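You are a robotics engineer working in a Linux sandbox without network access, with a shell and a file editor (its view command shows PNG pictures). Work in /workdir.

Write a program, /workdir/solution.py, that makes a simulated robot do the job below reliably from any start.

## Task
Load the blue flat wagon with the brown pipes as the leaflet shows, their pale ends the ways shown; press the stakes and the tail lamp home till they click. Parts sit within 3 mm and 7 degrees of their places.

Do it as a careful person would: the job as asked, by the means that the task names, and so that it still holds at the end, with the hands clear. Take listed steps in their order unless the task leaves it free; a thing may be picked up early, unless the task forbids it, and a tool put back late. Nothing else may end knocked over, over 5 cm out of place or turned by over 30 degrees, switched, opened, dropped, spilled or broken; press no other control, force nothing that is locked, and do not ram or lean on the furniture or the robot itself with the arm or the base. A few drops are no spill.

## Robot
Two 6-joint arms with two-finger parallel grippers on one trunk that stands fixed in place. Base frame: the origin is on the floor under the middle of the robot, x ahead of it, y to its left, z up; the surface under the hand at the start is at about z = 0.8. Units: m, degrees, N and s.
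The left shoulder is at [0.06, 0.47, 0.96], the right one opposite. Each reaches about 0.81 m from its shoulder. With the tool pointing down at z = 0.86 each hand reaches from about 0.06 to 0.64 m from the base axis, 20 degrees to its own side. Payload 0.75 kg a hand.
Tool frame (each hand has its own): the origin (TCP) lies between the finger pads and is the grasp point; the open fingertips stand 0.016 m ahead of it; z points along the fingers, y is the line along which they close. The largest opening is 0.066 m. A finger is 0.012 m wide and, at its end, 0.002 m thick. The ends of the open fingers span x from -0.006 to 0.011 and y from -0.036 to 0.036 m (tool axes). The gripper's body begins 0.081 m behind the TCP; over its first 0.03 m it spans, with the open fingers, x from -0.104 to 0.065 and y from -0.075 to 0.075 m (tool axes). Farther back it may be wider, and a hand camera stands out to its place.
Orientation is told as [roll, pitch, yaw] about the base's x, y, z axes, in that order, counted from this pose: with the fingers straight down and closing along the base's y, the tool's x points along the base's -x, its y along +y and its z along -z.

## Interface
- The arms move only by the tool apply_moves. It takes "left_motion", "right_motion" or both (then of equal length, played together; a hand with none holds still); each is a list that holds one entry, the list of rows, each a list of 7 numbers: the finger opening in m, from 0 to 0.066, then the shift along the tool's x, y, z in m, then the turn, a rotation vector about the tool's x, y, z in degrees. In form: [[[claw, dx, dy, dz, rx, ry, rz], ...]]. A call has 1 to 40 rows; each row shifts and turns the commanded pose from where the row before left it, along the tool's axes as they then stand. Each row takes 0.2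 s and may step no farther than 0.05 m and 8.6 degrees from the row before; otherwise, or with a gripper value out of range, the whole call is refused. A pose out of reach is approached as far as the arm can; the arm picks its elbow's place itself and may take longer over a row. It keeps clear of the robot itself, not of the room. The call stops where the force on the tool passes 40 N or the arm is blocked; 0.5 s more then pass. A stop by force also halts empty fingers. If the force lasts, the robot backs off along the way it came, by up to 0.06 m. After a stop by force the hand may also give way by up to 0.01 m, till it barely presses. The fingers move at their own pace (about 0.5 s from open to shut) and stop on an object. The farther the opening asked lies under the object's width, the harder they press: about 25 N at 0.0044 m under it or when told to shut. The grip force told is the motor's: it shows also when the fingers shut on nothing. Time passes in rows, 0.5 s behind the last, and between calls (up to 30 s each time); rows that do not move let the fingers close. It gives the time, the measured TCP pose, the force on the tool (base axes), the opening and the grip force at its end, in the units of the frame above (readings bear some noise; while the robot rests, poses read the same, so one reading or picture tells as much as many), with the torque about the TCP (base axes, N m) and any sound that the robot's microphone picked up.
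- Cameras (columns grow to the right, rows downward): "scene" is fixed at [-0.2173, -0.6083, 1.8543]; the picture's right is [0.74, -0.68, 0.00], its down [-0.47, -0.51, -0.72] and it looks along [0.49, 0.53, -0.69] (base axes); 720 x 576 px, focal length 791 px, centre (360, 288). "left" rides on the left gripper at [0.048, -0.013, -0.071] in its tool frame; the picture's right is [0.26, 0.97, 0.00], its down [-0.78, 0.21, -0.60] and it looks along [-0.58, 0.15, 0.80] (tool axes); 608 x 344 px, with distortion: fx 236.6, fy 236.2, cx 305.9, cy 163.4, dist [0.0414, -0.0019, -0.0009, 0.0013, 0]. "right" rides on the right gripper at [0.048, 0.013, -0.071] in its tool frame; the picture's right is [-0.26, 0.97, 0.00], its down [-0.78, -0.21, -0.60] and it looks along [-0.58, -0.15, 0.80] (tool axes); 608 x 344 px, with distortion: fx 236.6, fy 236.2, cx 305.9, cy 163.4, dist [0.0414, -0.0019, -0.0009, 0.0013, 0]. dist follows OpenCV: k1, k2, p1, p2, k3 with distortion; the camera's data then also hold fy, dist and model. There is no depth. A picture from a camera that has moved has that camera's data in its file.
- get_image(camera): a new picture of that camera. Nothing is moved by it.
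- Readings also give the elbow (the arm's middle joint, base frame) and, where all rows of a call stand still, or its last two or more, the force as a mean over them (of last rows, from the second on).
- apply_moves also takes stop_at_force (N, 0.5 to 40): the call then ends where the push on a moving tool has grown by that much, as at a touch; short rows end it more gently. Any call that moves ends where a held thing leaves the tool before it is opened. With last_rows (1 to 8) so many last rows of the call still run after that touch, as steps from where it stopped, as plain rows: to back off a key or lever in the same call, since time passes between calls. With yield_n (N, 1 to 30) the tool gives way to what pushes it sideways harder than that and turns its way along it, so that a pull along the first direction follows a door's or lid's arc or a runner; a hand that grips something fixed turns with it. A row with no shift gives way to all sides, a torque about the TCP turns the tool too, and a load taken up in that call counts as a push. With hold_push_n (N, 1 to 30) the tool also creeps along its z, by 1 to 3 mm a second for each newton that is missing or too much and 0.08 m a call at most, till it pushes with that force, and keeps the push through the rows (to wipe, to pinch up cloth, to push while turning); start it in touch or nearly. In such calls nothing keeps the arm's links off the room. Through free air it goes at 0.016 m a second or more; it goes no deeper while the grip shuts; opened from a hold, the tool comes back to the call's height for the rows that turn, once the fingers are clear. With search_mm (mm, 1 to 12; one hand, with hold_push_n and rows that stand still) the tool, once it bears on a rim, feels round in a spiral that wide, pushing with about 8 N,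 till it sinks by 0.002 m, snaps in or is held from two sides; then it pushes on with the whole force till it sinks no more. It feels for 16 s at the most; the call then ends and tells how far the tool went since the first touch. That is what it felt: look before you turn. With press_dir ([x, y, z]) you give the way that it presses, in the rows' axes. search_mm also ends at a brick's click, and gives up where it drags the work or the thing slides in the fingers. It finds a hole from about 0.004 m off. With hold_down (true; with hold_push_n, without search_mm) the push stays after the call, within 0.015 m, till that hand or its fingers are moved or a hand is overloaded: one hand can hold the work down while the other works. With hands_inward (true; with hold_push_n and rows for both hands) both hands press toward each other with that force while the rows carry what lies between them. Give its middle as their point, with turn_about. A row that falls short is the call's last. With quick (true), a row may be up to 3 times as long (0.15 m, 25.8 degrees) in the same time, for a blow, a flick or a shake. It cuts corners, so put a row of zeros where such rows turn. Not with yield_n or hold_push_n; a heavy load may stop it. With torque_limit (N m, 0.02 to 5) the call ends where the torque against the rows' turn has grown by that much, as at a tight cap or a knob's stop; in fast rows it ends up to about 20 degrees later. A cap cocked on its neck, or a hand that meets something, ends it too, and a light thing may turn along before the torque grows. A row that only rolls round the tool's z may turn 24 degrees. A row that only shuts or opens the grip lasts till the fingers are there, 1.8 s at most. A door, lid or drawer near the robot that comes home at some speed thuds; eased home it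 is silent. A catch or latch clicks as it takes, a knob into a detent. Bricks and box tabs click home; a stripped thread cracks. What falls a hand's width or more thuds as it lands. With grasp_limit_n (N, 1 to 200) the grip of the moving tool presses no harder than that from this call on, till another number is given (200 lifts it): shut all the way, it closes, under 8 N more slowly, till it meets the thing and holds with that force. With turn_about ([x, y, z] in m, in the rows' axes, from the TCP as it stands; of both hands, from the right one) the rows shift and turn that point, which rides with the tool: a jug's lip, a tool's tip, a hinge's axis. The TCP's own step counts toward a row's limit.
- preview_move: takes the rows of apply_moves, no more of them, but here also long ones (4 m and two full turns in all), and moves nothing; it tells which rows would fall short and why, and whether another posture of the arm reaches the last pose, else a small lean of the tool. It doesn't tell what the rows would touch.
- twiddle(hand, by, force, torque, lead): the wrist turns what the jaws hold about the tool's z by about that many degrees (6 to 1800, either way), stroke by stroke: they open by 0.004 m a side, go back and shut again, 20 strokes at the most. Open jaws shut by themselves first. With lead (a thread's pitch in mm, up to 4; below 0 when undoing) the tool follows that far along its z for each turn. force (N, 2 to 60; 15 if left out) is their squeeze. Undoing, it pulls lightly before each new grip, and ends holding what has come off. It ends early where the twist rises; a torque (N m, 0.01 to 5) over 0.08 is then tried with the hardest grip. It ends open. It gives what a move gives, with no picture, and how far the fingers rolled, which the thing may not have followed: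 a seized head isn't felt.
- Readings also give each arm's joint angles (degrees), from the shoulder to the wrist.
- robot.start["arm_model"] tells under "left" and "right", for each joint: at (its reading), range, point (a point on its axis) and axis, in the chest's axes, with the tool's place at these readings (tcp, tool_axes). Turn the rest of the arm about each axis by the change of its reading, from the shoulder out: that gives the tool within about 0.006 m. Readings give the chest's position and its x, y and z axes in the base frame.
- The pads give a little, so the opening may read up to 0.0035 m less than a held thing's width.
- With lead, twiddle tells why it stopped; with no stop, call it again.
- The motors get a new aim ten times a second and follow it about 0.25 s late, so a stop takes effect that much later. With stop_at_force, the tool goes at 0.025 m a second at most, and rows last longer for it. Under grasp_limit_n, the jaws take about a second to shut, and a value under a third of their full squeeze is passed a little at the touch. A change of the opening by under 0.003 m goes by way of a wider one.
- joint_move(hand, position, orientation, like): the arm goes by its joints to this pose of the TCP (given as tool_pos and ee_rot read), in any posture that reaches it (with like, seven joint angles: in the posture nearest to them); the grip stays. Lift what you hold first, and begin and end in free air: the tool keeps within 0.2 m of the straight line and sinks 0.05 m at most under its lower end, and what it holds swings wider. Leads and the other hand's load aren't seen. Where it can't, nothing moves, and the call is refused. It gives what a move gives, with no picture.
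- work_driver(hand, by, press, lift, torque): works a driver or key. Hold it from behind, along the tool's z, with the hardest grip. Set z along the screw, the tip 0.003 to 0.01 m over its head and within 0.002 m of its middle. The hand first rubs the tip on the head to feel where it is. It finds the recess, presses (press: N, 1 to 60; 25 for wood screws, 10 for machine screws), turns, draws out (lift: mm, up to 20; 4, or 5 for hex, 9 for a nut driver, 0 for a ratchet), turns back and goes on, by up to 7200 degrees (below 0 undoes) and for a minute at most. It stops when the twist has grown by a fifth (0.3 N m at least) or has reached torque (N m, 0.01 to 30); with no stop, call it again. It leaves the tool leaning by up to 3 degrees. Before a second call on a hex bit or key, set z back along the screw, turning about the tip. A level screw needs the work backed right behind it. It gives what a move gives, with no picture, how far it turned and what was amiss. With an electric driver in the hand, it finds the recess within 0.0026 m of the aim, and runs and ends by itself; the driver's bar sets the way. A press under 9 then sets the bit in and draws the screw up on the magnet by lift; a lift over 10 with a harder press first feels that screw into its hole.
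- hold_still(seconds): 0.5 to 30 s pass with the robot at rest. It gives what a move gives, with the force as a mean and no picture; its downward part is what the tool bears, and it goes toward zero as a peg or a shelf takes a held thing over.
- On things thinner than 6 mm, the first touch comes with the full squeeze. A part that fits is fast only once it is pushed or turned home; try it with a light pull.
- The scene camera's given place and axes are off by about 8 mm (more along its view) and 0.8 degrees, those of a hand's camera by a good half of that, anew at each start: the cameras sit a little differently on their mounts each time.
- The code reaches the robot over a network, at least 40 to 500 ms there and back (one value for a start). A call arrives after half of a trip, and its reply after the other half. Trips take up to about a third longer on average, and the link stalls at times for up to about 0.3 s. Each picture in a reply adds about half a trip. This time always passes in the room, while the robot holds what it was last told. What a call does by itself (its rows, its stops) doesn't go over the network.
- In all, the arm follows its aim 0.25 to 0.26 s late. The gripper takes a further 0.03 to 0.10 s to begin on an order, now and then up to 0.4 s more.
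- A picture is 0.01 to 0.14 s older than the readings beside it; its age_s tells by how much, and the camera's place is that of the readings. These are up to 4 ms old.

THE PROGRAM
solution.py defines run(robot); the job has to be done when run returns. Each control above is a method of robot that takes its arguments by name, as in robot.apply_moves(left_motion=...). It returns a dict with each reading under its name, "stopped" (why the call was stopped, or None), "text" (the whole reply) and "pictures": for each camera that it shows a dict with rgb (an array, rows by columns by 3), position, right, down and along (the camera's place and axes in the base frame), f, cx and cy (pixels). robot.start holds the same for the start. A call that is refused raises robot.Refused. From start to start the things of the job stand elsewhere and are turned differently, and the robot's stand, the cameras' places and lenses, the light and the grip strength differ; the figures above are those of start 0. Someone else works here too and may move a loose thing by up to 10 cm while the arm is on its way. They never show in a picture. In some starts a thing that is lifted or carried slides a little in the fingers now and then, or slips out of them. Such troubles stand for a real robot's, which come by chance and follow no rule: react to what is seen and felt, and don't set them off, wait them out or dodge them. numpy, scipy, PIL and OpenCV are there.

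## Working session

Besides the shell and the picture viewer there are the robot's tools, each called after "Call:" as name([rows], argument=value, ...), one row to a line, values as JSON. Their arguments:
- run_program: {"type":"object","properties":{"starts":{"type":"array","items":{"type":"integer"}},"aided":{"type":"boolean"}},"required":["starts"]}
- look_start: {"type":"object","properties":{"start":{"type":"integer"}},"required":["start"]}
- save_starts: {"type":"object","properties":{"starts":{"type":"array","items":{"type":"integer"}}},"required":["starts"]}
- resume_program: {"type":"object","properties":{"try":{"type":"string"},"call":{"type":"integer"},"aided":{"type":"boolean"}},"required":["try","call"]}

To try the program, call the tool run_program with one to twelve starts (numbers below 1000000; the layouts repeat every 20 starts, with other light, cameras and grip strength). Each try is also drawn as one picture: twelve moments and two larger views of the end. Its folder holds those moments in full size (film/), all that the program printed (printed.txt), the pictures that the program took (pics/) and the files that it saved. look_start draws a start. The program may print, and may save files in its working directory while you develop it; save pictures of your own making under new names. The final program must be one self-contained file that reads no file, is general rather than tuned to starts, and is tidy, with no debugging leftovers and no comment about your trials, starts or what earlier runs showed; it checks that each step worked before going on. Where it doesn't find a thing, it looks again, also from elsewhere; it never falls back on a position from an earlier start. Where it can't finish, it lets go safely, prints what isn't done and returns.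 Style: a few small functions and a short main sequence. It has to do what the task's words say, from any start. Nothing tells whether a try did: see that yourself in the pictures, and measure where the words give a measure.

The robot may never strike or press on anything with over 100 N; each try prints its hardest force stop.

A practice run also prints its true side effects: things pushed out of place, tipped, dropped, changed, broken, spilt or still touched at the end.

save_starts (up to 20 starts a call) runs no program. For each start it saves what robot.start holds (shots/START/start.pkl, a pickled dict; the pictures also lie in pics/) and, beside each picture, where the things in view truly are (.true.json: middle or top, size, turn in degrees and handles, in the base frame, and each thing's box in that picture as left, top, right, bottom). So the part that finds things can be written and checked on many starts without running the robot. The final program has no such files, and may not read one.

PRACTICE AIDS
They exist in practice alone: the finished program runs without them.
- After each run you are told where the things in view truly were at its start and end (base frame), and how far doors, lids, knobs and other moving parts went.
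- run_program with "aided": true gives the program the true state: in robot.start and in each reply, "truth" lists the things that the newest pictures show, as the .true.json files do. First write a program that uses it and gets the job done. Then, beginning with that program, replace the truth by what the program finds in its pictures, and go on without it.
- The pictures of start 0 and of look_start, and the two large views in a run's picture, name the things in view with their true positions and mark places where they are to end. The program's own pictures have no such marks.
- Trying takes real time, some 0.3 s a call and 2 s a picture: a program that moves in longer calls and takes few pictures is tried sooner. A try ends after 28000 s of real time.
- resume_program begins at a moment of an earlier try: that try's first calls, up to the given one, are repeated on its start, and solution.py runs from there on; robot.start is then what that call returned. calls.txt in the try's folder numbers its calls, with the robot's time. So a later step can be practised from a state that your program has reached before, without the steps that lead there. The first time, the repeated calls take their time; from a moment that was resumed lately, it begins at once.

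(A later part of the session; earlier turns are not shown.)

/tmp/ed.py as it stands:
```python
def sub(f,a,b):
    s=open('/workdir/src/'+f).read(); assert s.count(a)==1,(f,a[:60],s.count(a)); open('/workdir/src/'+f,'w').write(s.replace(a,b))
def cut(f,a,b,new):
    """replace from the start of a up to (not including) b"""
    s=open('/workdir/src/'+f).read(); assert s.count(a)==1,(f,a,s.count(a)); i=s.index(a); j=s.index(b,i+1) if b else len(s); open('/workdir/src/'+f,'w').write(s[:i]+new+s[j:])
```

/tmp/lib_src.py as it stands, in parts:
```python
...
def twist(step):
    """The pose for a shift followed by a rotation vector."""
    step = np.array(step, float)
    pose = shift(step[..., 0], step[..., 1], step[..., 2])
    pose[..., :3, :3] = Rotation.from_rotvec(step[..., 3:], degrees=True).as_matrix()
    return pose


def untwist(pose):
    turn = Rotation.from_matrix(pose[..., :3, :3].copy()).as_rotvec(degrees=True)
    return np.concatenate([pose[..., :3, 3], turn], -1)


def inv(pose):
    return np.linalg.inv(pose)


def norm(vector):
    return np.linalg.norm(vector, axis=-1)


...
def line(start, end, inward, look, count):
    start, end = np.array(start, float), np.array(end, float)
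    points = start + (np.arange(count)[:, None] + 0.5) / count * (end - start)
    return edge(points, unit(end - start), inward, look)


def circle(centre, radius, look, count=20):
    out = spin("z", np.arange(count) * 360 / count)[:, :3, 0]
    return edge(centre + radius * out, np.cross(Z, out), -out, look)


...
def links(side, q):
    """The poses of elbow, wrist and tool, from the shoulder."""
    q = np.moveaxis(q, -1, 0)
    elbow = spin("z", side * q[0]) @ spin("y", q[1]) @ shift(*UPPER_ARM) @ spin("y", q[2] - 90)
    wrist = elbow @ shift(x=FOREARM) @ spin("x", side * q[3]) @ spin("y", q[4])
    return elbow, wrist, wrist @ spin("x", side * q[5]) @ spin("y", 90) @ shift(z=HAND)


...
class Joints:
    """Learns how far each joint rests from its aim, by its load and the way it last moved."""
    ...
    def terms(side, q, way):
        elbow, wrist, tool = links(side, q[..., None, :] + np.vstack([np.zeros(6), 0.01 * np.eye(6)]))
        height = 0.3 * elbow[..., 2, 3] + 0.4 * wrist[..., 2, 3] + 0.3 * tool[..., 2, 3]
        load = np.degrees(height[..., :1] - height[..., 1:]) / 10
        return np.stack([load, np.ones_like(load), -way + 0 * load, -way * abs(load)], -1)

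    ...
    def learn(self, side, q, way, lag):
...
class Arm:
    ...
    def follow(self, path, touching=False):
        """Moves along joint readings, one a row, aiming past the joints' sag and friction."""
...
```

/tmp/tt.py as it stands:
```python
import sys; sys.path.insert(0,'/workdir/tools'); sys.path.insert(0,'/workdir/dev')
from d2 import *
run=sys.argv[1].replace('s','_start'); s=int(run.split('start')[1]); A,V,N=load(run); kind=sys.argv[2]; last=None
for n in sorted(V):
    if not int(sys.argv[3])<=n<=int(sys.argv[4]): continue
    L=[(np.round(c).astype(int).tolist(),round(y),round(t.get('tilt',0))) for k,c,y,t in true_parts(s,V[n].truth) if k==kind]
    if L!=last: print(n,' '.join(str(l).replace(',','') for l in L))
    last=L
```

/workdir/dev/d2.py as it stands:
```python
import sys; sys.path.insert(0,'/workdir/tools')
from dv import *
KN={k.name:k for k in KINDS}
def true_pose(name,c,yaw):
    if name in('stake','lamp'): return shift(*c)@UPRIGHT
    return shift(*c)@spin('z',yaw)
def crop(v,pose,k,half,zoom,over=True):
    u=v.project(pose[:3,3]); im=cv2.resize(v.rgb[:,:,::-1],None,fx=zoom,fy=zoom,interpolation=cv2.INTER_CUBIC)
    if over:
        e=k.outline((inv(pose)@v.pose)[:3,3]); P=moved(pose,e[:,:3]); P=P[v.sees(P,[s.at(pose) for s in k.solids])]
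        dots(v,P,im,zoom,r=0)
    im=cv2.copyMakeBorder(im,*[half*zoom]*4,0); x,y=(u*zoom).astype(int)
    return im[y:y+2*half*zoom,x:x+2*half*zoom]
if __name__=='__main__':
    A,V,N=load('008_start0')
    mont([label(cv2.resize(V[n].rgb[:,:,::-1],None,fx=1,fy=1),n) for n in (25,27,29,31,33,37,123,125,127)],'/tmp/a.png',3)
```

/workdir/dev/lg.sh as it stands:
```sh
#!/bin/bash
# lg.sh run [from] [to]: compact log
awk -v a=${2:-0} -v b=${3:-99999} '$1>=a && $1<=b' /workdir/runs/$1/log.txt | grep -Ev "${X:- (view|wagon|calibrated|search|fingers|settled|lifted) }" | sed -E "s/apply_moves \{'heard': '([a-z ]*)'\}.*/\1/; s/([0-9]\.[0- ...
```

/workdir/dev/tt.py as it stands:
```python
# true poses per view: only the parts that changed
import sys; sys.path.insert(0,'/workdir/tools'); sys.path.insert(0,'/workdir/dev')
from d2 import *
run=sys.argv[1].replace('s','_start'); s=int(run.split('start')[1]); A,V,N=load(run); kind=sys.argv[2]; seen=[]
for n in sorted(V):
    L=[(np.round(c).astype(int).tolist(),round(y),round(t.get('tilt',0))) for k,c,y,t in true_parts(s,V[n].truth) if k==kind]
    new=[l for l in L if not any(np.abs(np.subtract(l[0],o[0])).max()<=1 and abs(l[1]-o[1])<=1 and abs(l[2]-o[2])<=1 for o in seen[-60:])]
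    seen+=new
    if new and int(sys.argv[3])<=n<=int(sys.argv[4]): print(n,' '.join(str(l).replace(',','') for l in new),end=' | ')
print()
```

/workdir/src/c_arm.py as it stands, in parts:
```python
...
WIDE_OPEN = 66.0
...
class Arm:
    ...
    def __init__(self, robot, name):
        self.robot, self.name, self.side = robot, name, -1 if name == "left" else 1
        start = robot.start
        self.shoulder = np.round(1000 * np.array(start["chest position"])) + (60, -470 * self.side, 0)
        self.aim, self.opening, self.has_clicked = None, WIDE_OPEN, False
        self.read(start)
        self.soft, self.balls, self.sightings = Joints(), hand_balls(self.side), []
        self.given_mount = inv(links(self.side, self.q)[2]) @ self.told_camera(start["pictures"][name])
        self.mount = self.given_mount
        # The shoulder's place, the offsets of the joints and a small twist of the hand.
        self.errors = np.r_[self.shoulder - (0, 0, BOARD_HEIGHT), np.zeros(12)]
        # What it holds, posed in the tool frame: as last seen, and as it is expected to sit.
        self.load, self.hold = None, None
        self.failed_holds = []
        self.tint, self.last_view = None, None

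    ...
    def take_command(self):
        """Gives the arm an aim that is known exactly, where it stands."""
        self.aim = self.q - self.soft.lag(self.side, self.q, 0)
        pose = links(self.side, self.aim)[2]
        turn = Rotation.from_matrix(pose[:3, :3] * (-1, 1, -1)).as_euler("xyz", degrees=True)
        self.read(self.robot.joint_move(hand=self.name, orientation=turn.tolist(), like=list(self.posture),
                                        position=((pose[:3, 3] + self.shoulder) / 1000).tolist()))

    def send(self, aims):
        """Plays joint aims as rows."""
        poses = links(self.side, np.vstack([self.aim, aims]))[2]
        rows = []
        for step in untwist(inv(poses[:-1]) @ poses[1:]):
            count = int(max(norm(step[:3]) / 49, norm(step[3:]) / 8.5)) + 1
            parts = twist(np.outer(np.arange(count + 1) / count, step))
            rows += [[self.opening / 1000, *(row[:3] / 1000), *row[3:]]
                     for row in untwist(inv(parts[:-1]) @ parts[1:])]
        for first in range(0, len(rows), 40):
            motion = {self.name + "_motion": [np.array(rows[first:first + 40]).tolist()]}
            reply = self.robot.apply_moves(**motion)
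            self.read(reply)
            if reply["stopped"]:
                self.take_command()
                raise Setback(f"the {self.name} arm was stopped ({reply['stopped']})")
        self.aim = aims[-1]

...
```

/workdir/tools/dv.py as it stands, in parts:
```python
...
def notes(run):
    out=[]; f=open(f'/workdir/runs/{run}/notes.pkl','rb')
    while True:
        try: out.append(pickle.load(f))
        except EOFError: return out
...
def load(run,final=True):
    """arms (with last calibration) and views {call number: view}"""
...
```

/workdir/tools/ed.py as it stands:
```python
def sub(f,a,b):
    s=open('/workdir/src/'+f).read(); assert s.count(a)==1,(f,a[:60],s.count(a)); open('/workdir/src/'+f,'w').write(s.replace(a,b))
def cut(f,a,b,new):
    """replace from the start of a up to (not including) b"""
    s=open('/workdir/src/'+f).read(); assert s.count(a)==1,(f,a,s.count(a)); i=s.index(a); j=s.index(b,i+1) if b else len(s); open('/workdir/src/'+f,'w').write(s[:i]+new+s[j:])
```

```bash
cd /workdir && export X=" (view|wagon|calibrated|search|fingers|settled|lifted|local|ways|found|route) "; n=$(grep "SETBACK the pipe does not go in" runs/026_start99/log.txt | cut -d' ' -f1); dev/lg.sh 026_start99 $((n-22)) $((n+14)); python dev/tt.py 026s99 pipe $((n-22)) 999; echo; n=$(grep "SETBACK" runs/026_start81/log.txt | cut -d' ' -f1 | tr '\n' ' '); echo $n; dev/lg.sh 026_start81 | grep -E "plan|SETB|inspect" | cut -c1-110 | head -48
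```

```text
425 inspect left pipe [-1.6 .36 .02] [-.17 0 .58] .66 .65
425 plan pipe right 5.7 True [-0 0 0] [73.36 -225.49 16.75] [-19 0 120.8] [0 1 0]
428 before pipe [-.23 1.19 -.25] .71 .78
434 gripped 21 [.13 .14 .42] [-1.5 -1.6 .6]
438 inhand [.77 -2.27 .7] .24 .67 -1.09 slid [-8.73 -6.42 8.43] .3 1.62
439 lower [20] [1.28 -.12 22.88] [1 1 1.9]
440 inhand [-.3 -.33 .21] .15 .67 -7.28 slid [-7.85 -7.13 8.42] .46 9.29
441 lower [6] [-.98 3.4 19.05] [0 2 7.7]
445 SETBACK the pipe does not go in
425 ([17 -1 122] -90 25) | 438 ([-18 -2 149] -90 24) | 440 ([-18 -1 143] -89 24) | 447 ([-19 -3 121] -90 10) | 

217 273 299 404 474 544 614 640 662 680
57 plan saddle left 15.78 False [39.71 1.77 6.36] [85.99 -43.66 6.26] [-100 -22 6] [.23 -.93 .27]
75 inspect left saddle [-1.74 -2.72 -.64] [.96 1.59 .12] .73 .95
75 plan stake left .24 True [-0 0 0] [-142.28 230.62 39.44] [-38 -42 92] [-0 1 0]
96 plan stake left 1.29 True [0 0 -0] [-142.39 92.44 39.02] [38 -42 92] [-0 1 0]
114 plan stake left .36 True [-0 0 0] [-142.24 185.65 38.7] [38 42 92] [-0 1 0]
134 plan stake left .23 True [-0 0 0] [-142.45 138.96 40.54] [-38 42 92] [-0 1 0]
152 plan pipe left 6.71 True [23.63 0 3.76] [-162.78 -224.77 17.26] [19 0 67.6] [-0 1 -0]
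171 inspect left pipe [-.54 -.16 .12] [.03 0 -.08] .72 1
171 plan pipe left 3.63 True [-66 0 -0] [-115.68 -225.06 17.49] [-19 0 67.6] [-0 1 -0]
192 inspect left pipe [.44 -1.38 .03] [.2 0 -.06] .73 1
192 plan saddle left 4.27 True [-2.75 0 5.89] [-128.12 -63.13 6.2] [0 -42 84.1] [-0 1 -0]
214 inspect left saddle [.38 .63 -1.03] [-0 -.09 -.4] .48 .82
214 plan saddle left 3.09 True [-1.13 0 6.4] [-161.23 1.71 6.33] [0 42 84.1] [-0 1 -0]
217 SETBACK the saddle is not where it was
225 plan saddle left 4.13 True [1.13 0 6.4] [-169.24 31.1 6.19] [0 42 84.1] [-0 1 -0]
246 inspect left saddle [.44 .04 -.44] [-0 .39 -.11] .54 .74
246 plan pipe right 6.09 True [-67.37 0 -3.76] [-69.06 -224.77 16.46] [19 0 94.2] [0 1 0]
270 inspect left pipe [-.45 -2.27 .31] [-.36 -0 -.04] .75 .56
270 plan pipe left .91 True [0 0 0] [19 -2.27 94.2] [19 0 94.2] [0 1 0]
273 SETBACK the pipe lies the other way round
273 plan pipe left 3.3 True [0 0 0] [19.45 -13.32 93.97] [19 0 94.2] [-0 1 -0]
296 inspect left pipe [-.25 7.85 .1] [.36 -0 -.35] .57 .62
296 plan pipe left 1.03 True [0 0 0] [19 7.85 94.2] [19 0 94.2] [0 1 0]
299 SETBACK the pipe lies the other way round
299 plan pipe left 2.72 True [0 0 0] [19.42 -10.63 94.99] [19 0 94.2] [-0 1 -0]
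321 inspect left pipe [-.21 1.39 .22] [.38 -0 -.19] .75 .62
321 plan pipe right 5.04 True [-12 0 0] [-22.04 -224.95 17.68] [-19 0 94.2] [-0 1 -0]
343 inspect left pipe [-.45 .77 -.09] [.08 -0 .14] .75 .63
343 plan saddle left 4.33 True [-2.75 0 5.89] [-101.74 -24.72 5.36] [0 -42 110.7] [-0 1 -0]
404 SETBACK the saddle does not go in
413 plan saddle left 5.29 True [2.75 0 5.89] [-89.21 39.76 6.32] [0 -42 110.7] [-0 1 -0]
474 SETBACK the saddle does not go in
482 plan saddle left 6.15 True [-2.75 0 5.89] [-97.02 -24.64 7.26] [0 -42 110.7] [-0 1 -0]
544 SETBACK the saddle does not go in
553 plan saddle left 7.27 True [-4.18 0 4.98] [-85.93 35.3 6.64] [0 -42 110.7] [-0 1 -0]
614 SETBACK the saddle does not go in
624 plan saddle left 7.5 True [4.18 0 4.98] [-80.83 36.18 7.82] [0 -42 110.7] [-0 1 -0]
651 plan saddle left 8.17 True [2.11 0 4.53] [-79.42 33.11 8.67] [0 -42 110.7] [-0 1 -0]
670 plan saddle left 9.33 True [-2.11 0 4.53] [-96.74 -23.98 8.25] [0 -42 110.7] [-0 1 -0]
716 plan saddle left 10.11 True [-3.21 0 3.83] [-77.62 31.76 8.99] [0 -42 110.7] [-0 1 -0]
739 inspect left saddle [.12 .8 -1.26] [-0 .05 -.36] .45 .86
```

```bash
cd /workdir && export X=" (view|wagon|calibrated|search|fingers|settled|lifted|ways|found|route) "; dev/lg.sh 026_start81 343 366; python dev/tt.py 026s81 saddle 343 404; sed -n 1,40p dev/ov2.py
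```

```text
343 local [.22 -.72 .09 -.18 .09 -.11] 160.9 .57
343 inspect left pipe [-.45 .77 -.09] [.08 -0 .14] .75 .63
343 plan saddle left 4.33 True [-2.75 0 5.89] [-101.74 -24.72 5.36] [0 -42 110.7] [-0 1 -0]
346 before saddle [.62 .13 .19] .7 1
353 gripped 12.7 [-.21 .08 -.32] [1.3 -1.5 -.3]
356 inhand [-.62 -.52 -.11] .37 .62 10.09 slid [-.85 -.3 -.48] .39 11.02
356 local [.4 -.18 .26 .03 .1 .06] 117.5 .6
357 lower [32.3] [.8 -1.39 36.15] [5.1 -6 1.4]
358 inhand [-.7 -.72 -.19] .43 .62 14.1 slid [-.74 -.73 -.31] .43 14.17
358 local [.34 -.13 .43 .06 .24 .06] 106.74 .59
359 lower [29.3 17.3] [2.94 -.93 25.28] [-1.5 -1.7 8.4]
360 lower [32.3] [-.18 -1.44 31.39] [-5.3 5.4 -2.4]
361 inhand [-.57 -1 .08] .48 .62 18.07 slid [-.5 -1.37 -0] .48 18.33
361 local [.34 -.29 .15 .02 .27 .07] 110.4 .57
362 lower [29.3 17.3] [1.98 -2.85 26.9] [-2.6 3.6 8.1]
363 lower [32.3] [1.69 -1.06 37.78] [-.6 .1 -2.1]
364 inhand [-.74 -.26 .82] .4 .63 12.06 slid [-.74 -.25 .81] .4 12.25
364 local [.53 -.13 .35 -.01 .2 .07] 111.84 .59
365 lower [29.3 17.3] [2.49 -2.03 25.04] [.2 -1.5 10.6]
366 lower [32.3] [.3 -.6 32.35] [.2 -1.1 -2.2]
356 ([0 -44 151] 0 1) | 358 ([0 -45 147] 0 0) | 361 ([-1 -45 143] 0 1) | 364 ([2 -45 148] 0 1) | 382 ([1 -47 143] 0 1) | 385 ([3 -47 143] -1 1) | 391 ([3 -47 141] -1 1) | 397 ([1 -44 140] -1 1) | 
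import sys; sys.path.insert(0,'/workdir/tools'); sys.path.insert(0,'/workdir/dev')
from d2 import *
# ov2.py cols zoom half run:n ...   crops round the overlaid part
cols=int(sys.argv[1]); k=float(sys.argv[2]); h=int(sys.argv[3]); ims=[]; C={}
for a in sys.argv[4:]:
    run,n=a.split(':'); n=int(n); run=run.replace('s','_start')
    if run not in C: C[run]=load(run)
    A,V,N=C[run]; O={r[1]:r for r in N if r[0]=='overlay'}
    n=max(m for m in V if m<=n); v=V[n]; v.pose=v.pose0; im=cv2.resize(v.rgb[:,:,::-1],None,fx=k,fy=k,interpolation=cv2.INTER_CUBIC); c=np.array([304,172])
    if n in O:
        _,_,name,pose,W=O[n]; p=Part(KN[name],pose); r=int(k>2.9)
        dots(v,p.edges(v,[],np.eye(4))[0][:,:3],im,k,r=r); c=v.project(pose[:3,3])
        if W is not None: P=moved(W,WAGON_OUTLINE[:,:3]); dots(v,P[v.sees(P,WAGON+p.solids())],im,k,(255,0,255),r)
    hy=min(h*3//4,172); x,y=int(np.clip(c[0],h,608-h)),int(np.clip(c[1],hy,344-hy))
    ims.append(label(im[int((y-hy)*k):int((y-hy)*k)+int(2*hy*k),int((x-h)*k):int((x-h)*k)+int(2*h*k)].copy(),a))
mont(ims,'/tmp/a.png',cols)
```

```bash
cd /workdir && cat > dev/j1.py <<'E'
import sys,pickle; sys.path.insert(0,'/workdir/tools'); sys.path.insert(0,'/workdir/dev')
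from d2 import *
run=sys.argv[1].replace('s','_start'); A,V,N=load(run); n=0; np.set_printoptions(precision=2,suppress=True,linewidth=200,sign=' ',floatmode='fixed')
f=open('/workdir/runs/%s/notes.pkl'%run,'rb')
while True:
    try: r=pickle.load(f)
    except EOFError: break
    if r[0]=='view': n=r[2]['n']
    if r[0]=='follow' and int(sys.argv[2])<=n<=int(sys.argv[3]):
        _,name,goal,way,q,aim,F,T,touch,_=r
        print(n,'T' if touch else ' ',''.join('-0+'[int(w)+1] for w in way),'err',q-goal,'lag',q-aim)
print(goal)
E
python dev/j1.py 026s81 356 372
```

```text
356   +-+--+ err [ 0.02  0.22 -1.07  0.07  0.55 -0.25] lag [ 0.25  2.59 -0.71 -0.40  0.72 -0.19]
358 T -++--+ err [-0.15 -0.27 -0.75 -0.04 -0.00 -0.21] lag [ 0.68  0.56 -0.56 -0.50  0.25 -0.19]
358   ++-++- err [-0.06  0.27 -0.37  0.49  0.04 -0.47] lag [ 0.18  1.10  0.28 -0.28  0.15  0.58]
361 T +++--+ err [ 0.11  0.04 -1.60 -0.18  0.64 -0.29] lag [ 0.34  0.92 -1.41 -0.63  0.89 -0.29]
361   ---++- err [-0.09 -0.04 -0.82  0.11  0.20 -0.21] lag [ 0.73  2.36 -0.24 -0.57  0.32  0.76]
364 T +++--+ err [ 0.05  0.23 -1.61 -0.25  0.73 -0.10] lag [ 0.27  1.09 -1.44 -0.69  0.99 -0.10]
364   ---++- err [-0.07  0.19 -0.38  0.26  0.15 -0.28] lag [ 0.74  2.58  0.08 -0.39  0.30  0.67]
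367 T +++--+ err [ 0.16  0.29 -1.95 -0.22  0.66 -0.48] lag [ 0.38  1.17 -1.79 -0.66  0.92 -0.49]
367   ---++- err [-0.05  0.43 -0.92  0.35  0.38 -0.49] lag [ 0.75  2.85 -0.52 -0.27  0.55  0.42]
370 T +++--+ err [ 0.10  0.13 -1.55 -0.26  0.14 -0.33] lag [ 0.32  1.01 -1.42 -0.68  0.41 -0.35]
370   ---++- err [ 0.03  0.08 -0.60 -0.08  0.16 -0.09] lag [ 0.82  2.55 -0.32 -0.64  0.39  0.75]
[ 51.08  39.85  50.63 -21.01  73.24  56.27]
```

```bash
cd /workdir && cat > dev/j2.py <<'E'
import sys,pickle,glob; sys.path.insert(0,'/workdir/tools'); sys.path.insert(0,'/workdir/dev')
from d2 import *
D={}
for d in sorted(glob.glob('/workdir/runs/026_*')):
    f=open(d+'/notes.pkl','rb'); R=[]
    while True:
        try: r=pickle.load(f)
        except EOFError: break
        if r[0]=='follow': R.append(r[1:9])
        if r[0]=='lower': R[-1]=R[-1]+(r[1],)
    D[d[-2:]]=R
pickle.dump(D,open('/tmp/follow.pkl','wb'))
E
python dev/j2.py; cat > dev/j3.py <<'E'
import sys,pickle,glob; sys.path.insert(0,'/workdir/tools'); sys.path.insert(0,'/workdir/dev')
from d2 import *
np.set_printoptions(precision=2,suppress=True,linewidth=200,sign=' ',floatmode='fixed')
D=pickle.load(open('/tmp/follow.pkl','rb'))
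for s,R in D.items():
    E=[];M=[];prev={}
    for r in R:
        name,goal,way,q,aim,F,T,touch=r[:8]
        if not touch and name in prev and name=='left':
            E.append(q-goal); M.append(abs(goal-prev[name]))
        prev[name]=q
    E=np.array(E);M=np.array(M); small=M.max(1)<8
    print(s,len(E),'rms far',np.sqrt((E[~small]**2).mean(0)),'near',np.sqrt((E[small]**2).mean(0)),'mean near',E[small].mean(0))
E
python dev/j3.py
```

```text
80 205 rms far [ 0.17  0.30  0.60  0.18  0.39  0.23] near [ 0.10  0.20  0.34  0.19  0.26  0.20] mean near [-0.01  0.04 -0.09  0.05  0.04 -0.03]
81 301 rms far [ 0.31  0.72  1.05  0.24  0.41  0.31] near [ 0.18  0.61  0.85  0.25  0.32  0.32] mean near [-0.00  0.03 -0.15 -0.01  0.06 -0.05]
82 192 rms far [ 0.11  0.21  0.37  0.22  0.29  0.26] near [ 0.06  0.20  0.36  0.19  0.31  0.24] mean near [-0.00  0.07 -0.06 -0.02 -0.01 -0.02]
86 156 rms far [ 0.20  0.27  0.49  0.19  0.33  0.33] near [ 0.10  0.16  0.28  0.18  0.26  0.21] mean near [-0.03  0.02 -0.00  0.00 -0.03  0.02]
87 234 rms far [ 0.19  0.44  0.70  0.23  0.43  0.34] near [ 0.26  0.42  0.52  0.41  0.40  0.45] mean near [-0.08 -0.03 -0.03 -0.11 -0.04  0.09]
88 231 rms far [ 0.16  0.38  0.66  0.18  0.37  0.39] near [ 0.14  0.25  0.43  0.20  0.31  0.31] mean near [ 0.02  0.00  0.04 -0.04 -0.03  0.09]
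89 133 rms far [ 0.19  0.24  0.44  0.18  0.37  0.26] near [ 0.09  0.21  0.40  0.18  0.29  0.23] mean near [-0.00  0.11 -0.12  0.03  0.02 -0.01]
90 361 rms far [ 0.38  0.39  0.92  0.33  0.62  0.63] near [ 0.18  0.36  0.78  0.22  0.57  0.35] mean near [ 0.00  0.05 -0.14 -0.04  0.05 -0.01]
92 140 rms far [ 0.17  0.29  0.47  0.25  0.32  0.35] near [ 0.10  0.25  0.44  0.21  0.34  0.30] mean near [ 0.00  0.02  0.01  0.00 -0.04  0.03]
93 186 rms far [ 0.11  0.31  0.65  0.30  0.37  0.38] near [ 0.07  0.26  0.50  0.21  0.31  0.28] mean near [-0.01  0.10 -0.17  0.03  0.02 -0.03]
94 181 rms far [ 0.24  0.36  0.49  0.18  0.33  0.39] near [ 0.15  0.40  0.59  0.20  0.40  0.32] mean near [-0.05 -0.02  0.11  0.03 -0.05  0.01]
99 209 rms far [ 0.14  0.41  0.63  0.27  0.35  0.38] near [ 0.13  0.26  0.53  0.19  0.37  0.21] mean near [-0.00  0.09 -0.08  0.01 -0.01 -0.01]
```

```bash
cd /workdir && cat > dev/j4.py <<'E'
import sys,pickle,glob; sys.path.insert(0,'/workdir/tools'); sys.path.insert(0,'/workdir/dev')
from d2 import *
D=pickle.load(open('/tmp/follow.pkl','rb'))
rows=[]
for s in ('81','82','90'):
    row=[]
    for j in (0,1,2,4):
        im=np.full((300,380,3),255,np.uint8); prev=None; k=0
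        R=[r for r in D[s] if r[0]=='left']
        for r in R:
            name,goal,way,q,aim,F,T,touch=r[:8]; k+=1
            if prev is not None and not touch:
                load=Joints.terms(-1,q,way)[j,0]; x=(k/len(R)*380) if j==0 else 20+load*(450,450,600,0,1400)[j]
                lag=(q-aim)[j]; y=220-lag*50; big=abs(q-prev)[j]>0.6
                cv2.circle(im,(int(x),int(y)),2 if big else 2,(0,0,255) if way[j]>0 else (255,0,0),-1 if big else 1)
            prev=q
        for v in range(-1,5): cv2.line(im,(0,220-50*v),(380,220-50*v),(200,200,200) if v else (0,0,0),1)
        cv2.putText(im,'%s j%d'%(s,j+1),(5,15),0,0.5,(0,0,0)); row.append(cv2.copyMakeBorder(im,1,1,1,1,0))
    rows.append(np.hstack(row))
cv2.imwrite('/tmp/a.png',np.vstack(rows))
E
python dev/j4.py
```

```text
(no output)
```

View /tmp/a.png

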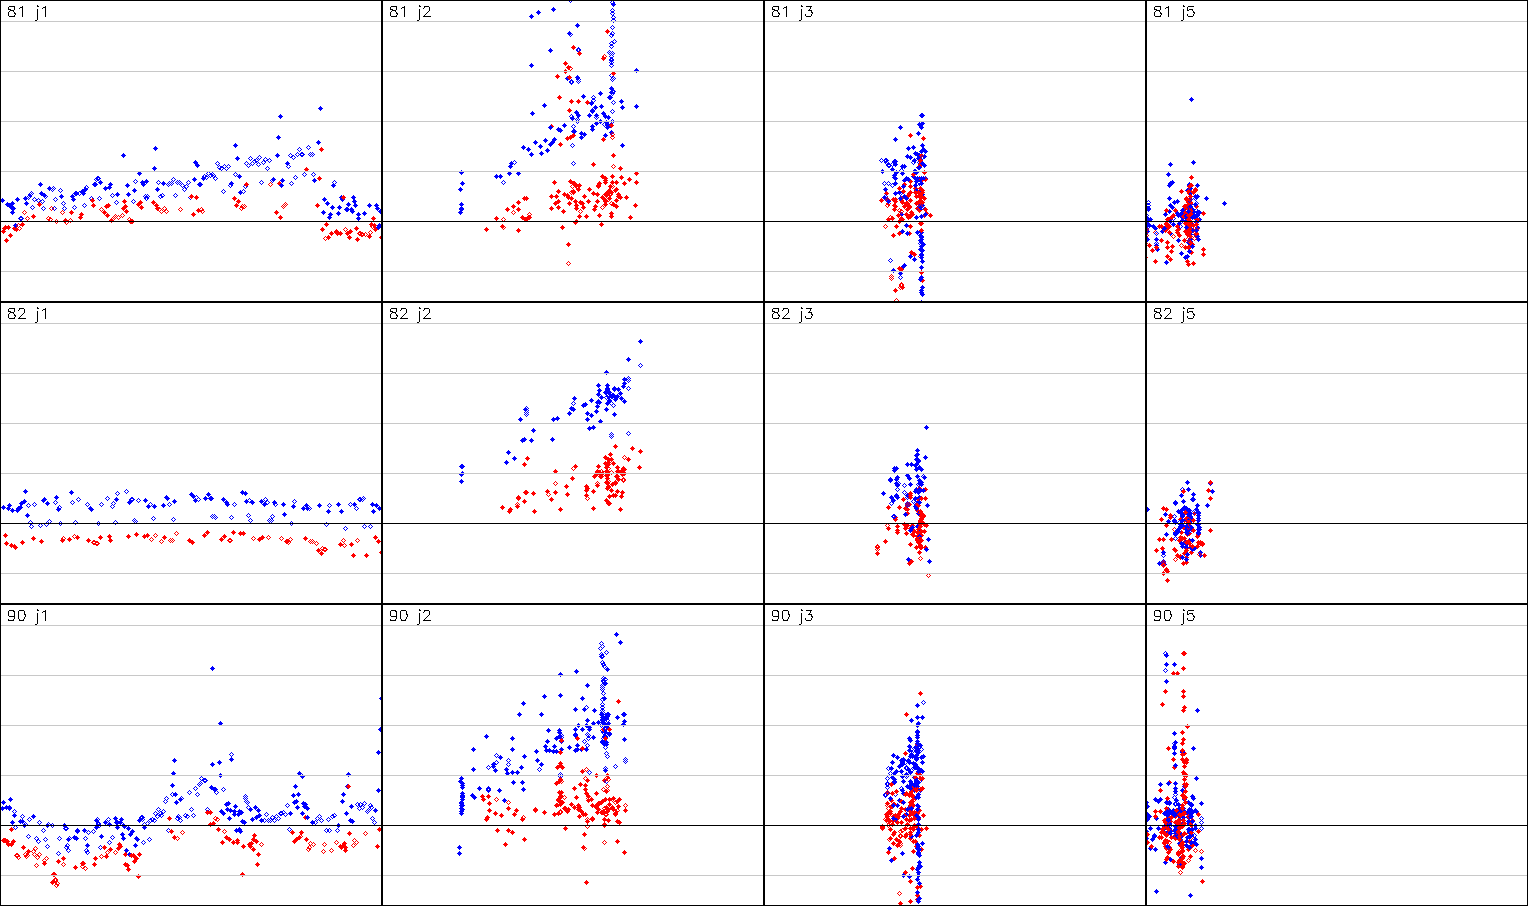

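```bash
cd /workdir && cat > dev/j5.py <<'E'
import sys,pickle,glob; sys.path.insert(0,'/workdir/tools'); sys.path.insert(0,'/workdir/dev')
from d2 import *
D=pickle.load(open('/tmp/follow.pkl','rb'))
ims=[]
for s in sys.argv[1:]:
    R=[r for r in D[s] if r[0]=='left']; J=Joints(); W=1500
    for r in R[:25]:
        if not r[7]: J.learn(-1,r[3],r[2],r[3]-r[4])
    im=np.full((240,W,3),255,np.uint8)
    for v in range(-20,21,5): cv2.line(im,(0,120-6*v),(W,120-6*v),(220,220,220) if v else (0,0,0),1)
    for k,r in enumerate(R):
        name,goal,way,q,aim,F,T,touch=r[:8]; x=int(k*W/520)
        if touch: cv2.line(im,(x,232),(x,239),(0,0,0)); continue
        d=(links(-1,q-J.lag(-1,q,way))[2]-links(-1,aim)[2])[:3,3]
        for c,col in zip(d,((0,0,255),(0,160,0),(255,0,0))): cv2.circle(im,(x,int(120-6*c)),2,col,-1)
    cv2.putText(im,s,(5,15),0,0.5,(0,0,0)); ims.append(im)
cv2.imwrite('/tmp/a.png',np.vstack(ims))
E
python dev/j5.py 81 90 87 82; grep -h "astray\|reply" runs/026_start81/log.txt runs/026_start90/log.txt | grep -v snap | cut -c1-200 | head -20
```

```text
622 1411 astray left [0.86 1.35 -3.80 0.16 2.26 -0.02] [7.90 -5.70 1.10]
626 1426 astray left [-0.92 -2.60 3.40 0.79 -0.15 0.30] [1.40 -1.00 2.20]
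631 1432 astray left [-1.26 -2.30 3.18 0.98 -0.08 -0.11] [-1.40 2.30 1.40]
633 1437 astray left [-0.84 -2.85 3.49 0.36 -0.06 0.23] [-5.10 6.00 7.00]
635 1441 astray left [-0.89 -2.37 3.54 -0.11 -0.24 0.61] [-2.40 4.90 4.70]
639 1446 astray left [-0.46 -3.19 3.54 0.07 -0.09 1.15] [1.70 -3.00 -2.00]
641 1454 astray left [-0.76 -3.00 3.01 0.37 0.33 0.65] [0.80 -0.40 -1.80]
644 1458 astray left [-0.63 -2.09 3.01 0.56 -0.11 0.12] [-2.30 4.80 -0.10]
647 1462 astray left [-0.90 -2.71 3.02 0.41 -0.13 -0.06] [4.00 -3.10 -0.60]
652 1473 astray left [-0.41 -1.58 3.07 0.06 -0.47 0.13] [0.30 0.40 1.70]
327 779 reply apply_moves {'stopped': 'stopped in row 1 (right hand): the held thing left the tool; the commanded pose is now the measured one', 'stopped in row 1 (right hand)': 'the held thing left t
608 1475 astray left [1.10 -0.88 0.91 -1.69 -1.05 3.18] [2.40 -2.60 0.70]
611 1481 astray left [-0.79 -0.13 3.43 0.15 -2.51 -0.48] [0.10 -1.00 -1.90]
616 1495 astray left [-0.38 -0.67 3.34 0.16 -2.30 -0.90] [-2.20 4.60 -0.80]
621 1501 astray left [-0.73 -0.69 3.20 0.42 -2.04 -1.09] [-2.40 4.60 0.60]
```

View /tmp/a.png

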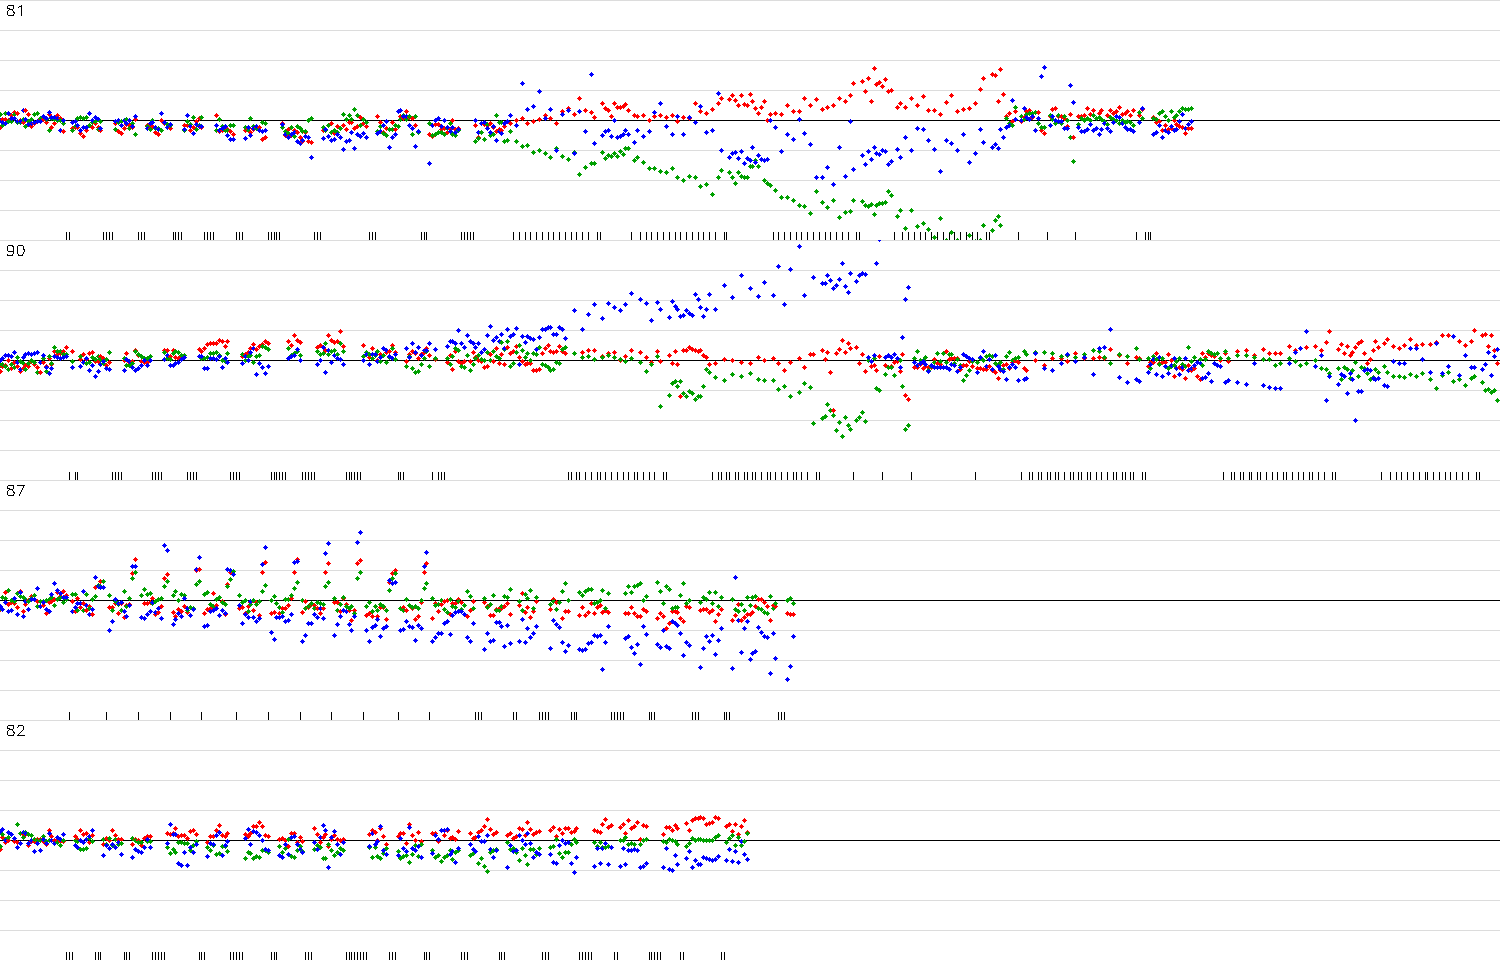

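```bash
cd /workdir && sed -n '360,361p' runs/026_start81/calls.txt | cut -c1-500; cat > solution.py <<'E'
import numpy as np
def run(robot):
    def go(row,n):
        for k in range(0,n,40): r=robot.apply_moves(left_motion=[[[0.066,*row]]*min(40,n-k)])
        return np.r_[1000*np.array(r['left_tool_pos']),r['left_ee_rot']]
    for name,idx,unit,pre,sizes,n in (('shift',1,1e-3,5,(0.04,0.14,0.26),120),('turn',5,1,3,(0.004,0.04,0.14),120)):
        for size in sizes:
            e=np.zeros(6); e[idx]=unit
            a=go((e*pre).tolist(),2); b=go((e*size).tolist(),n)
            print(name,size,'asked',round(size*n,2),np.round(b-a,2))
            go((-e*(2*pre+size*n)/8).tolist(),8)
    for size in (0.04,):
        a=go([0,0.005,0,0,0,3],2); b=go([0,size*1e-3,0.0002,0,0,size],120); print('mixed',np.round(b-a,2))
E
```

```text
360 832.7 s apply_moves
361 832.8 s get_image
```

Call:
run_program(starts=[81], aided=true)

```text
start 81: the program ran to its end; ended at 201 s after 34 calls; force stops 0; side effects: none; picture: runs/027_start81/film.png
truly, at the start (base frame, m): brown pipe middle [0.33, -0.13, 0.83], turned -90.0 degrees; brown pipe middle [0.377, -0.13, 0.83], turned -90.0 degrees; wooden saddle middle [0.403, 0.135, 0.82], turned -76.0 degrees; wooden saddle middle [0.331, 0.097, 0.82], turned 176.0 degrees; brown pipe middle [0.424, -0.13, 0.83], turned -90.0 degrees; brown pipe middle [0.471, -0.13, 0.83], turned -90.0 degrees; wooden saddle middle [0.364, 0.032, 0.82], turned -90.0 degrees; wooden saddle middle [0.578, 0.051, 0.82], turned 154.0 degrees; brown pipe middle [0.518, -0.13, 0.83], turned -90.0 degrees; brown pipe middle [0.565, -0.13, 0.83], turned -90.0 degrees; yellow stake middle [0.35, 0.325, 0.854], turned -90.0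 degrees; yellow stake middle [0.35, 0.279, 0.854], turned -90.0 degrees; yellow stake middle [0.35, 0.233, 0.854], turned -90.0 degrees; yellow stake middle [0.35, 0.187, 0.854], turned -90.0 degrees; red tail lamp middle [0.332, 0.457, 0.826], turned 41.0 degrees; blue flat wagon middle [0.492, 0.096, 0.855], turned -90.0 degrees
truly, at the end (base frame, m): brown pipe middle [0.33, -0.13, 0.83], turned -90.0 degrees; brown pipe middle [0.377, -0.13, 0.83], turned -90.0 degrees; wooden saddle middle [0.403, 0.135, 0.82], turned -76.0 degrees; wooden saddle middle [0.331, 0.097, 0.82], turned 176.0 degrees; brown pipe middle [0.424, -0.13, 0.83], turned -90.0 degrees; brown pipe middle [0.471, -0.13, 0.83], turned -90.0 degrees; wooden saddle middle [0.364, 0.032, 0.82], turned -90.0 degrees; wooden saddle middle [0.578, 0.051, 0.82], turned 154.0 degrees; brown pipe middle [0.518, -0.13, 0.83], turned -90.0 degrees; brown pipe middle [0.565, -0.13, 0.83], turned -90.0 degrees; yellow stake middle [0.35, 0.325, 0.854], turned -90.0 degrees; yellow stake middle [0.35, 0.279, 0.854], turned -90.0 degrees; yellow stake middle [0.35, 0.233, 0.854], turned -90.0 degrees; yellow stake middle [0.35, 0.187, 0.854], turned -90.0 degrees; red tail lamp middle [0.332, 0.457, 0.826], turned 41.0 degrees; blue flat wagon middle [0.492, 0.096, 0.855], turned -90.0 degrees
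shift 0.04 asked 4.8 [-0.8  1.7  0.9 -0.1  0.1  0. ]
shift 0.14 asked 16.8 [-0.9 12.1 -0.1  0.   0.   0. ]
shift 0.26 asked 31.2 [ 0.8 35.9  1.2 -0.1  0.   0. ]
turn 0.004 asked 0.48 [-0.5 -1.   0.   0.   0.2 -0.4]
turn 0.04 asked 4.8 [-0.8 -0.3 -0.5  0.1  0.3 -4.9]
turn 0.14 asked 16.8 [  0.   -0.5   0.2  -0.4   0.3 -17. ]
mixed [  0.9   3.  -23.4  -0.3   0.   -5. ]
```

```bash
cd /workdir && python - <<'E'
import sys; sys.path.insert(0,'/workdir/tools')
from ed import *
cut('c_arm.py','''        """Plays joint aims as rows."""''','''        for first in range(0, len(rows), 40):''','''        """Plays joint aims as rows; what the robot's rounding takes from a row goes into the next."""
        rows = []
        for pose in links(self.side, aims)[2]:
            step = untwist(inv(self.command) @ pose)
            for left in range(int(max(norm(step[:3]) / 49, norm(step[3:]) / 8.5)) + 1, 0, -1):
                step = untwist(inv(self.command) @ pose) / left
                step = np.r_[step[:3].round(1), step[3:].round(3)]
                self.command = self.command @ twist(step)
                rows.append([self.opening / 1000, *(step[:3] / 1000), *step[3:]])
''')
sub('c_arm.py','''        pose = links(self.side, self.aim)[2]
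        turn = Rotation.from_matrix(pose[:3, :3] * (-1, 1, -1))''','''        self.command = pose = links(self.side, self.aim)[2]
        turn = Rotation.from_matrix(pose[:3, :3] * (-1, 1, -1))''')
sub('c_arm.py','self.aim, self.opening, self.has_clicked = None, WIDE_OPEN, False','self.aim, self.command, self.opening, self.has_clicked = None, None, WIDE_OPEN, False')
E
export X=" (view|wagon|calibrated|search|fingers|settled|lifted|ways|found|local|SETBACK) "; W=125 dev/lg.sh 026_start87 0 130 | head -40; python dev/tt.py 026s87 saddle 0 250
```

```text
57 pinch left 4.75 .55 [40.29 -105.65 11.45 -3.34 14.74] 20.74 -6.5 19.59
57 pinch right 1000 0 [-29.2 80.83 0 -69.47 17.74] 19.99 .15 25.53
57 plan saddle left 10.76 False [40.64 .48 6.77] [85.15 -5.04 5.75] [-142 -120 6] [-.11 -.97 .2]
60 spot 0 222
62 before saddle [.42 .03 .14] .64 1
70 gripped 0 [-1.37 .58 -1.77] [-8.5 5.3 .3]
84 pinch left 25.18 10.9 [44.77 37.84 -.21 -8.84 15.78] 22.97 41.35 -7.52
84 pinch right 1000 0 [49.46 84.01 .08 -48.96 16.55] 19.96 -4.82 9.76
84 plan saddle left 31.57 False [39.9 -3.51 8.67] [67.24 21.77 5.57] [-170 62 6] [.66 .75 -.02]
87 spot 0 222
90 before saddle [.28 .12 -.07] .72 .51
96 blocked 4.25 [-2.1 4.8 1.4]
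108 pinch left 18.06 4.81 [44.66 -121.28 2.4 3.25 17.87] 19.95 -20.52 -7.44
108 pinch right 1000.09 .07 [14.45 86.18 -.13 -54.04 17.02] 21.11 -6.93 8.62
108 plan saddle left 23.79 False [43.24 -1.78 9.94] [67.35 21.86 5.93] [-142 -120 6] [-.35 -.94 .04]
110 spot 0 222
114 before saddle [.15 -.09 .14] .67 .91
118 blocked 8.62 [7.2 -1.8 7.8]
129 pinch left 22.97 7.41 [43.37 -137.51 1.57 3.26 15.17] 22.94 -36.68 -6.87
129 pinch right 1000 0 [48.21 -95.94 .04 44.58 17.29] 19.97 4.89 9.8
129 plan saddle left 28.93 False [40.33 -3.5 8.08] [67.33 21.65 5.45] [-142 -120 6] [-.62 -.78 .03]
4 ([-114 43 6] -34 0) ([-128 -16 6] 0 0) ([-128 -64 6] 0 0) ([85 -6 6] 81 0) | 76 ([68 21 6] 79 0) | 
```

```bash
cd /workdir && export X=" (view|wagon|calibrated|search|fingers|settled|lifted|ways|found|local|spot|route) "; W=135 dev/lg.sh 026_start86 0 110 | grep -v "1000" | head -14; python dev/tt.py 026s86 saddle 5 250; echo; W=135 dev/lg.sh 026_start80 0 135 | grep -v "1000" | head -24; python dev/tt.py 026s80 saddle 5 150
```

```text
56 pinch right 16.97 11.49 [-41.62 111.33 -27.24 -10.83 16.07] 20.88 12.75 18.9
56 plan saddle right 22.85 False [-42.17 3.51 7.26] [72.54 -76.61 6.74] [-142 -120 6] [.22 .86 -.46]
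60 before saddle [.02 -1.47 -.39] .52 .96
68 gripped 0 [2.26 1.16 7.99] [4.8 3.2 -.4]
74 ([130 -48 -8] 245 180) | 244 ([-2 -42 150] 0 0) | 246 ([-1 -42 142] 0 0) | 

75 pinch left 14.02 4.64 [-42.9 -29.5 -8.78 -21.39 16.44] 24.15 32.53 -4.28
75 plan saddle left 19.47 False [-37.62 -2.72 7.19] [76.22 18.25 5.7] [-156 20 6] [.54 -.83 -.16]
79 before saddle [.6 -.09 -.04] .64 .55
84 gripped 15 [1.82 .82 .96] [-6.4 5.3 .8]
84 way out [17.27 32.78 0 0 0 12.85] 165.7 466.68 [3.76 2.43 -2.29 .89 4.64 8.76] [-11.66 -7.09 -2.09 -2.09 -10.59 -8.19]
86 reply apply_moves {'stopped': 'stopped in row 10 (left hand): the held thing left the tool; the commanded pose is now the measured o
90 SETBACK the left arm was stopped (stopped in row 10 (left hand): the held thing left the tool; the commanded pose is now the measure
99 pinch right 19.63 5.58 [-40.91 -70.89 11.87 33.11 15.51] 20.81 16.59 -6.52
99 plan saddle right 26.56 False [-45.35 -1.35 7.57] [52.52 -82.38 6.44] [-170 20 6] [.29 -.93 .22]
104 before saddle [-3.63 -1.06 .03] .66 .41
112 gripped 14 [.02 .33 1.01] [-.3 -1.4 -.4]
112 way out [15.18 4.97 -0 0 -0 -16.88] 8.08 1758.4 [-1.4 1.94 4.97 11.14 14.14 14.14] [-12.16 3.36 13.23 13.23 10.66 10.27]
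115 lower [10 -.5] [-.34 .61 -1.23] [-.2 -.3 1]
120 inspect right saddle [7.13 1.78 -.08] [12.05 -1.29 .22] .32 .82
123 inspect left saddle [7.21 2.17 -.08] [11.92 -1.26 .47] .25 .9
93 ([55 101 8] 90 2) | 120 ([-157 19 6] 69 0) | 
```

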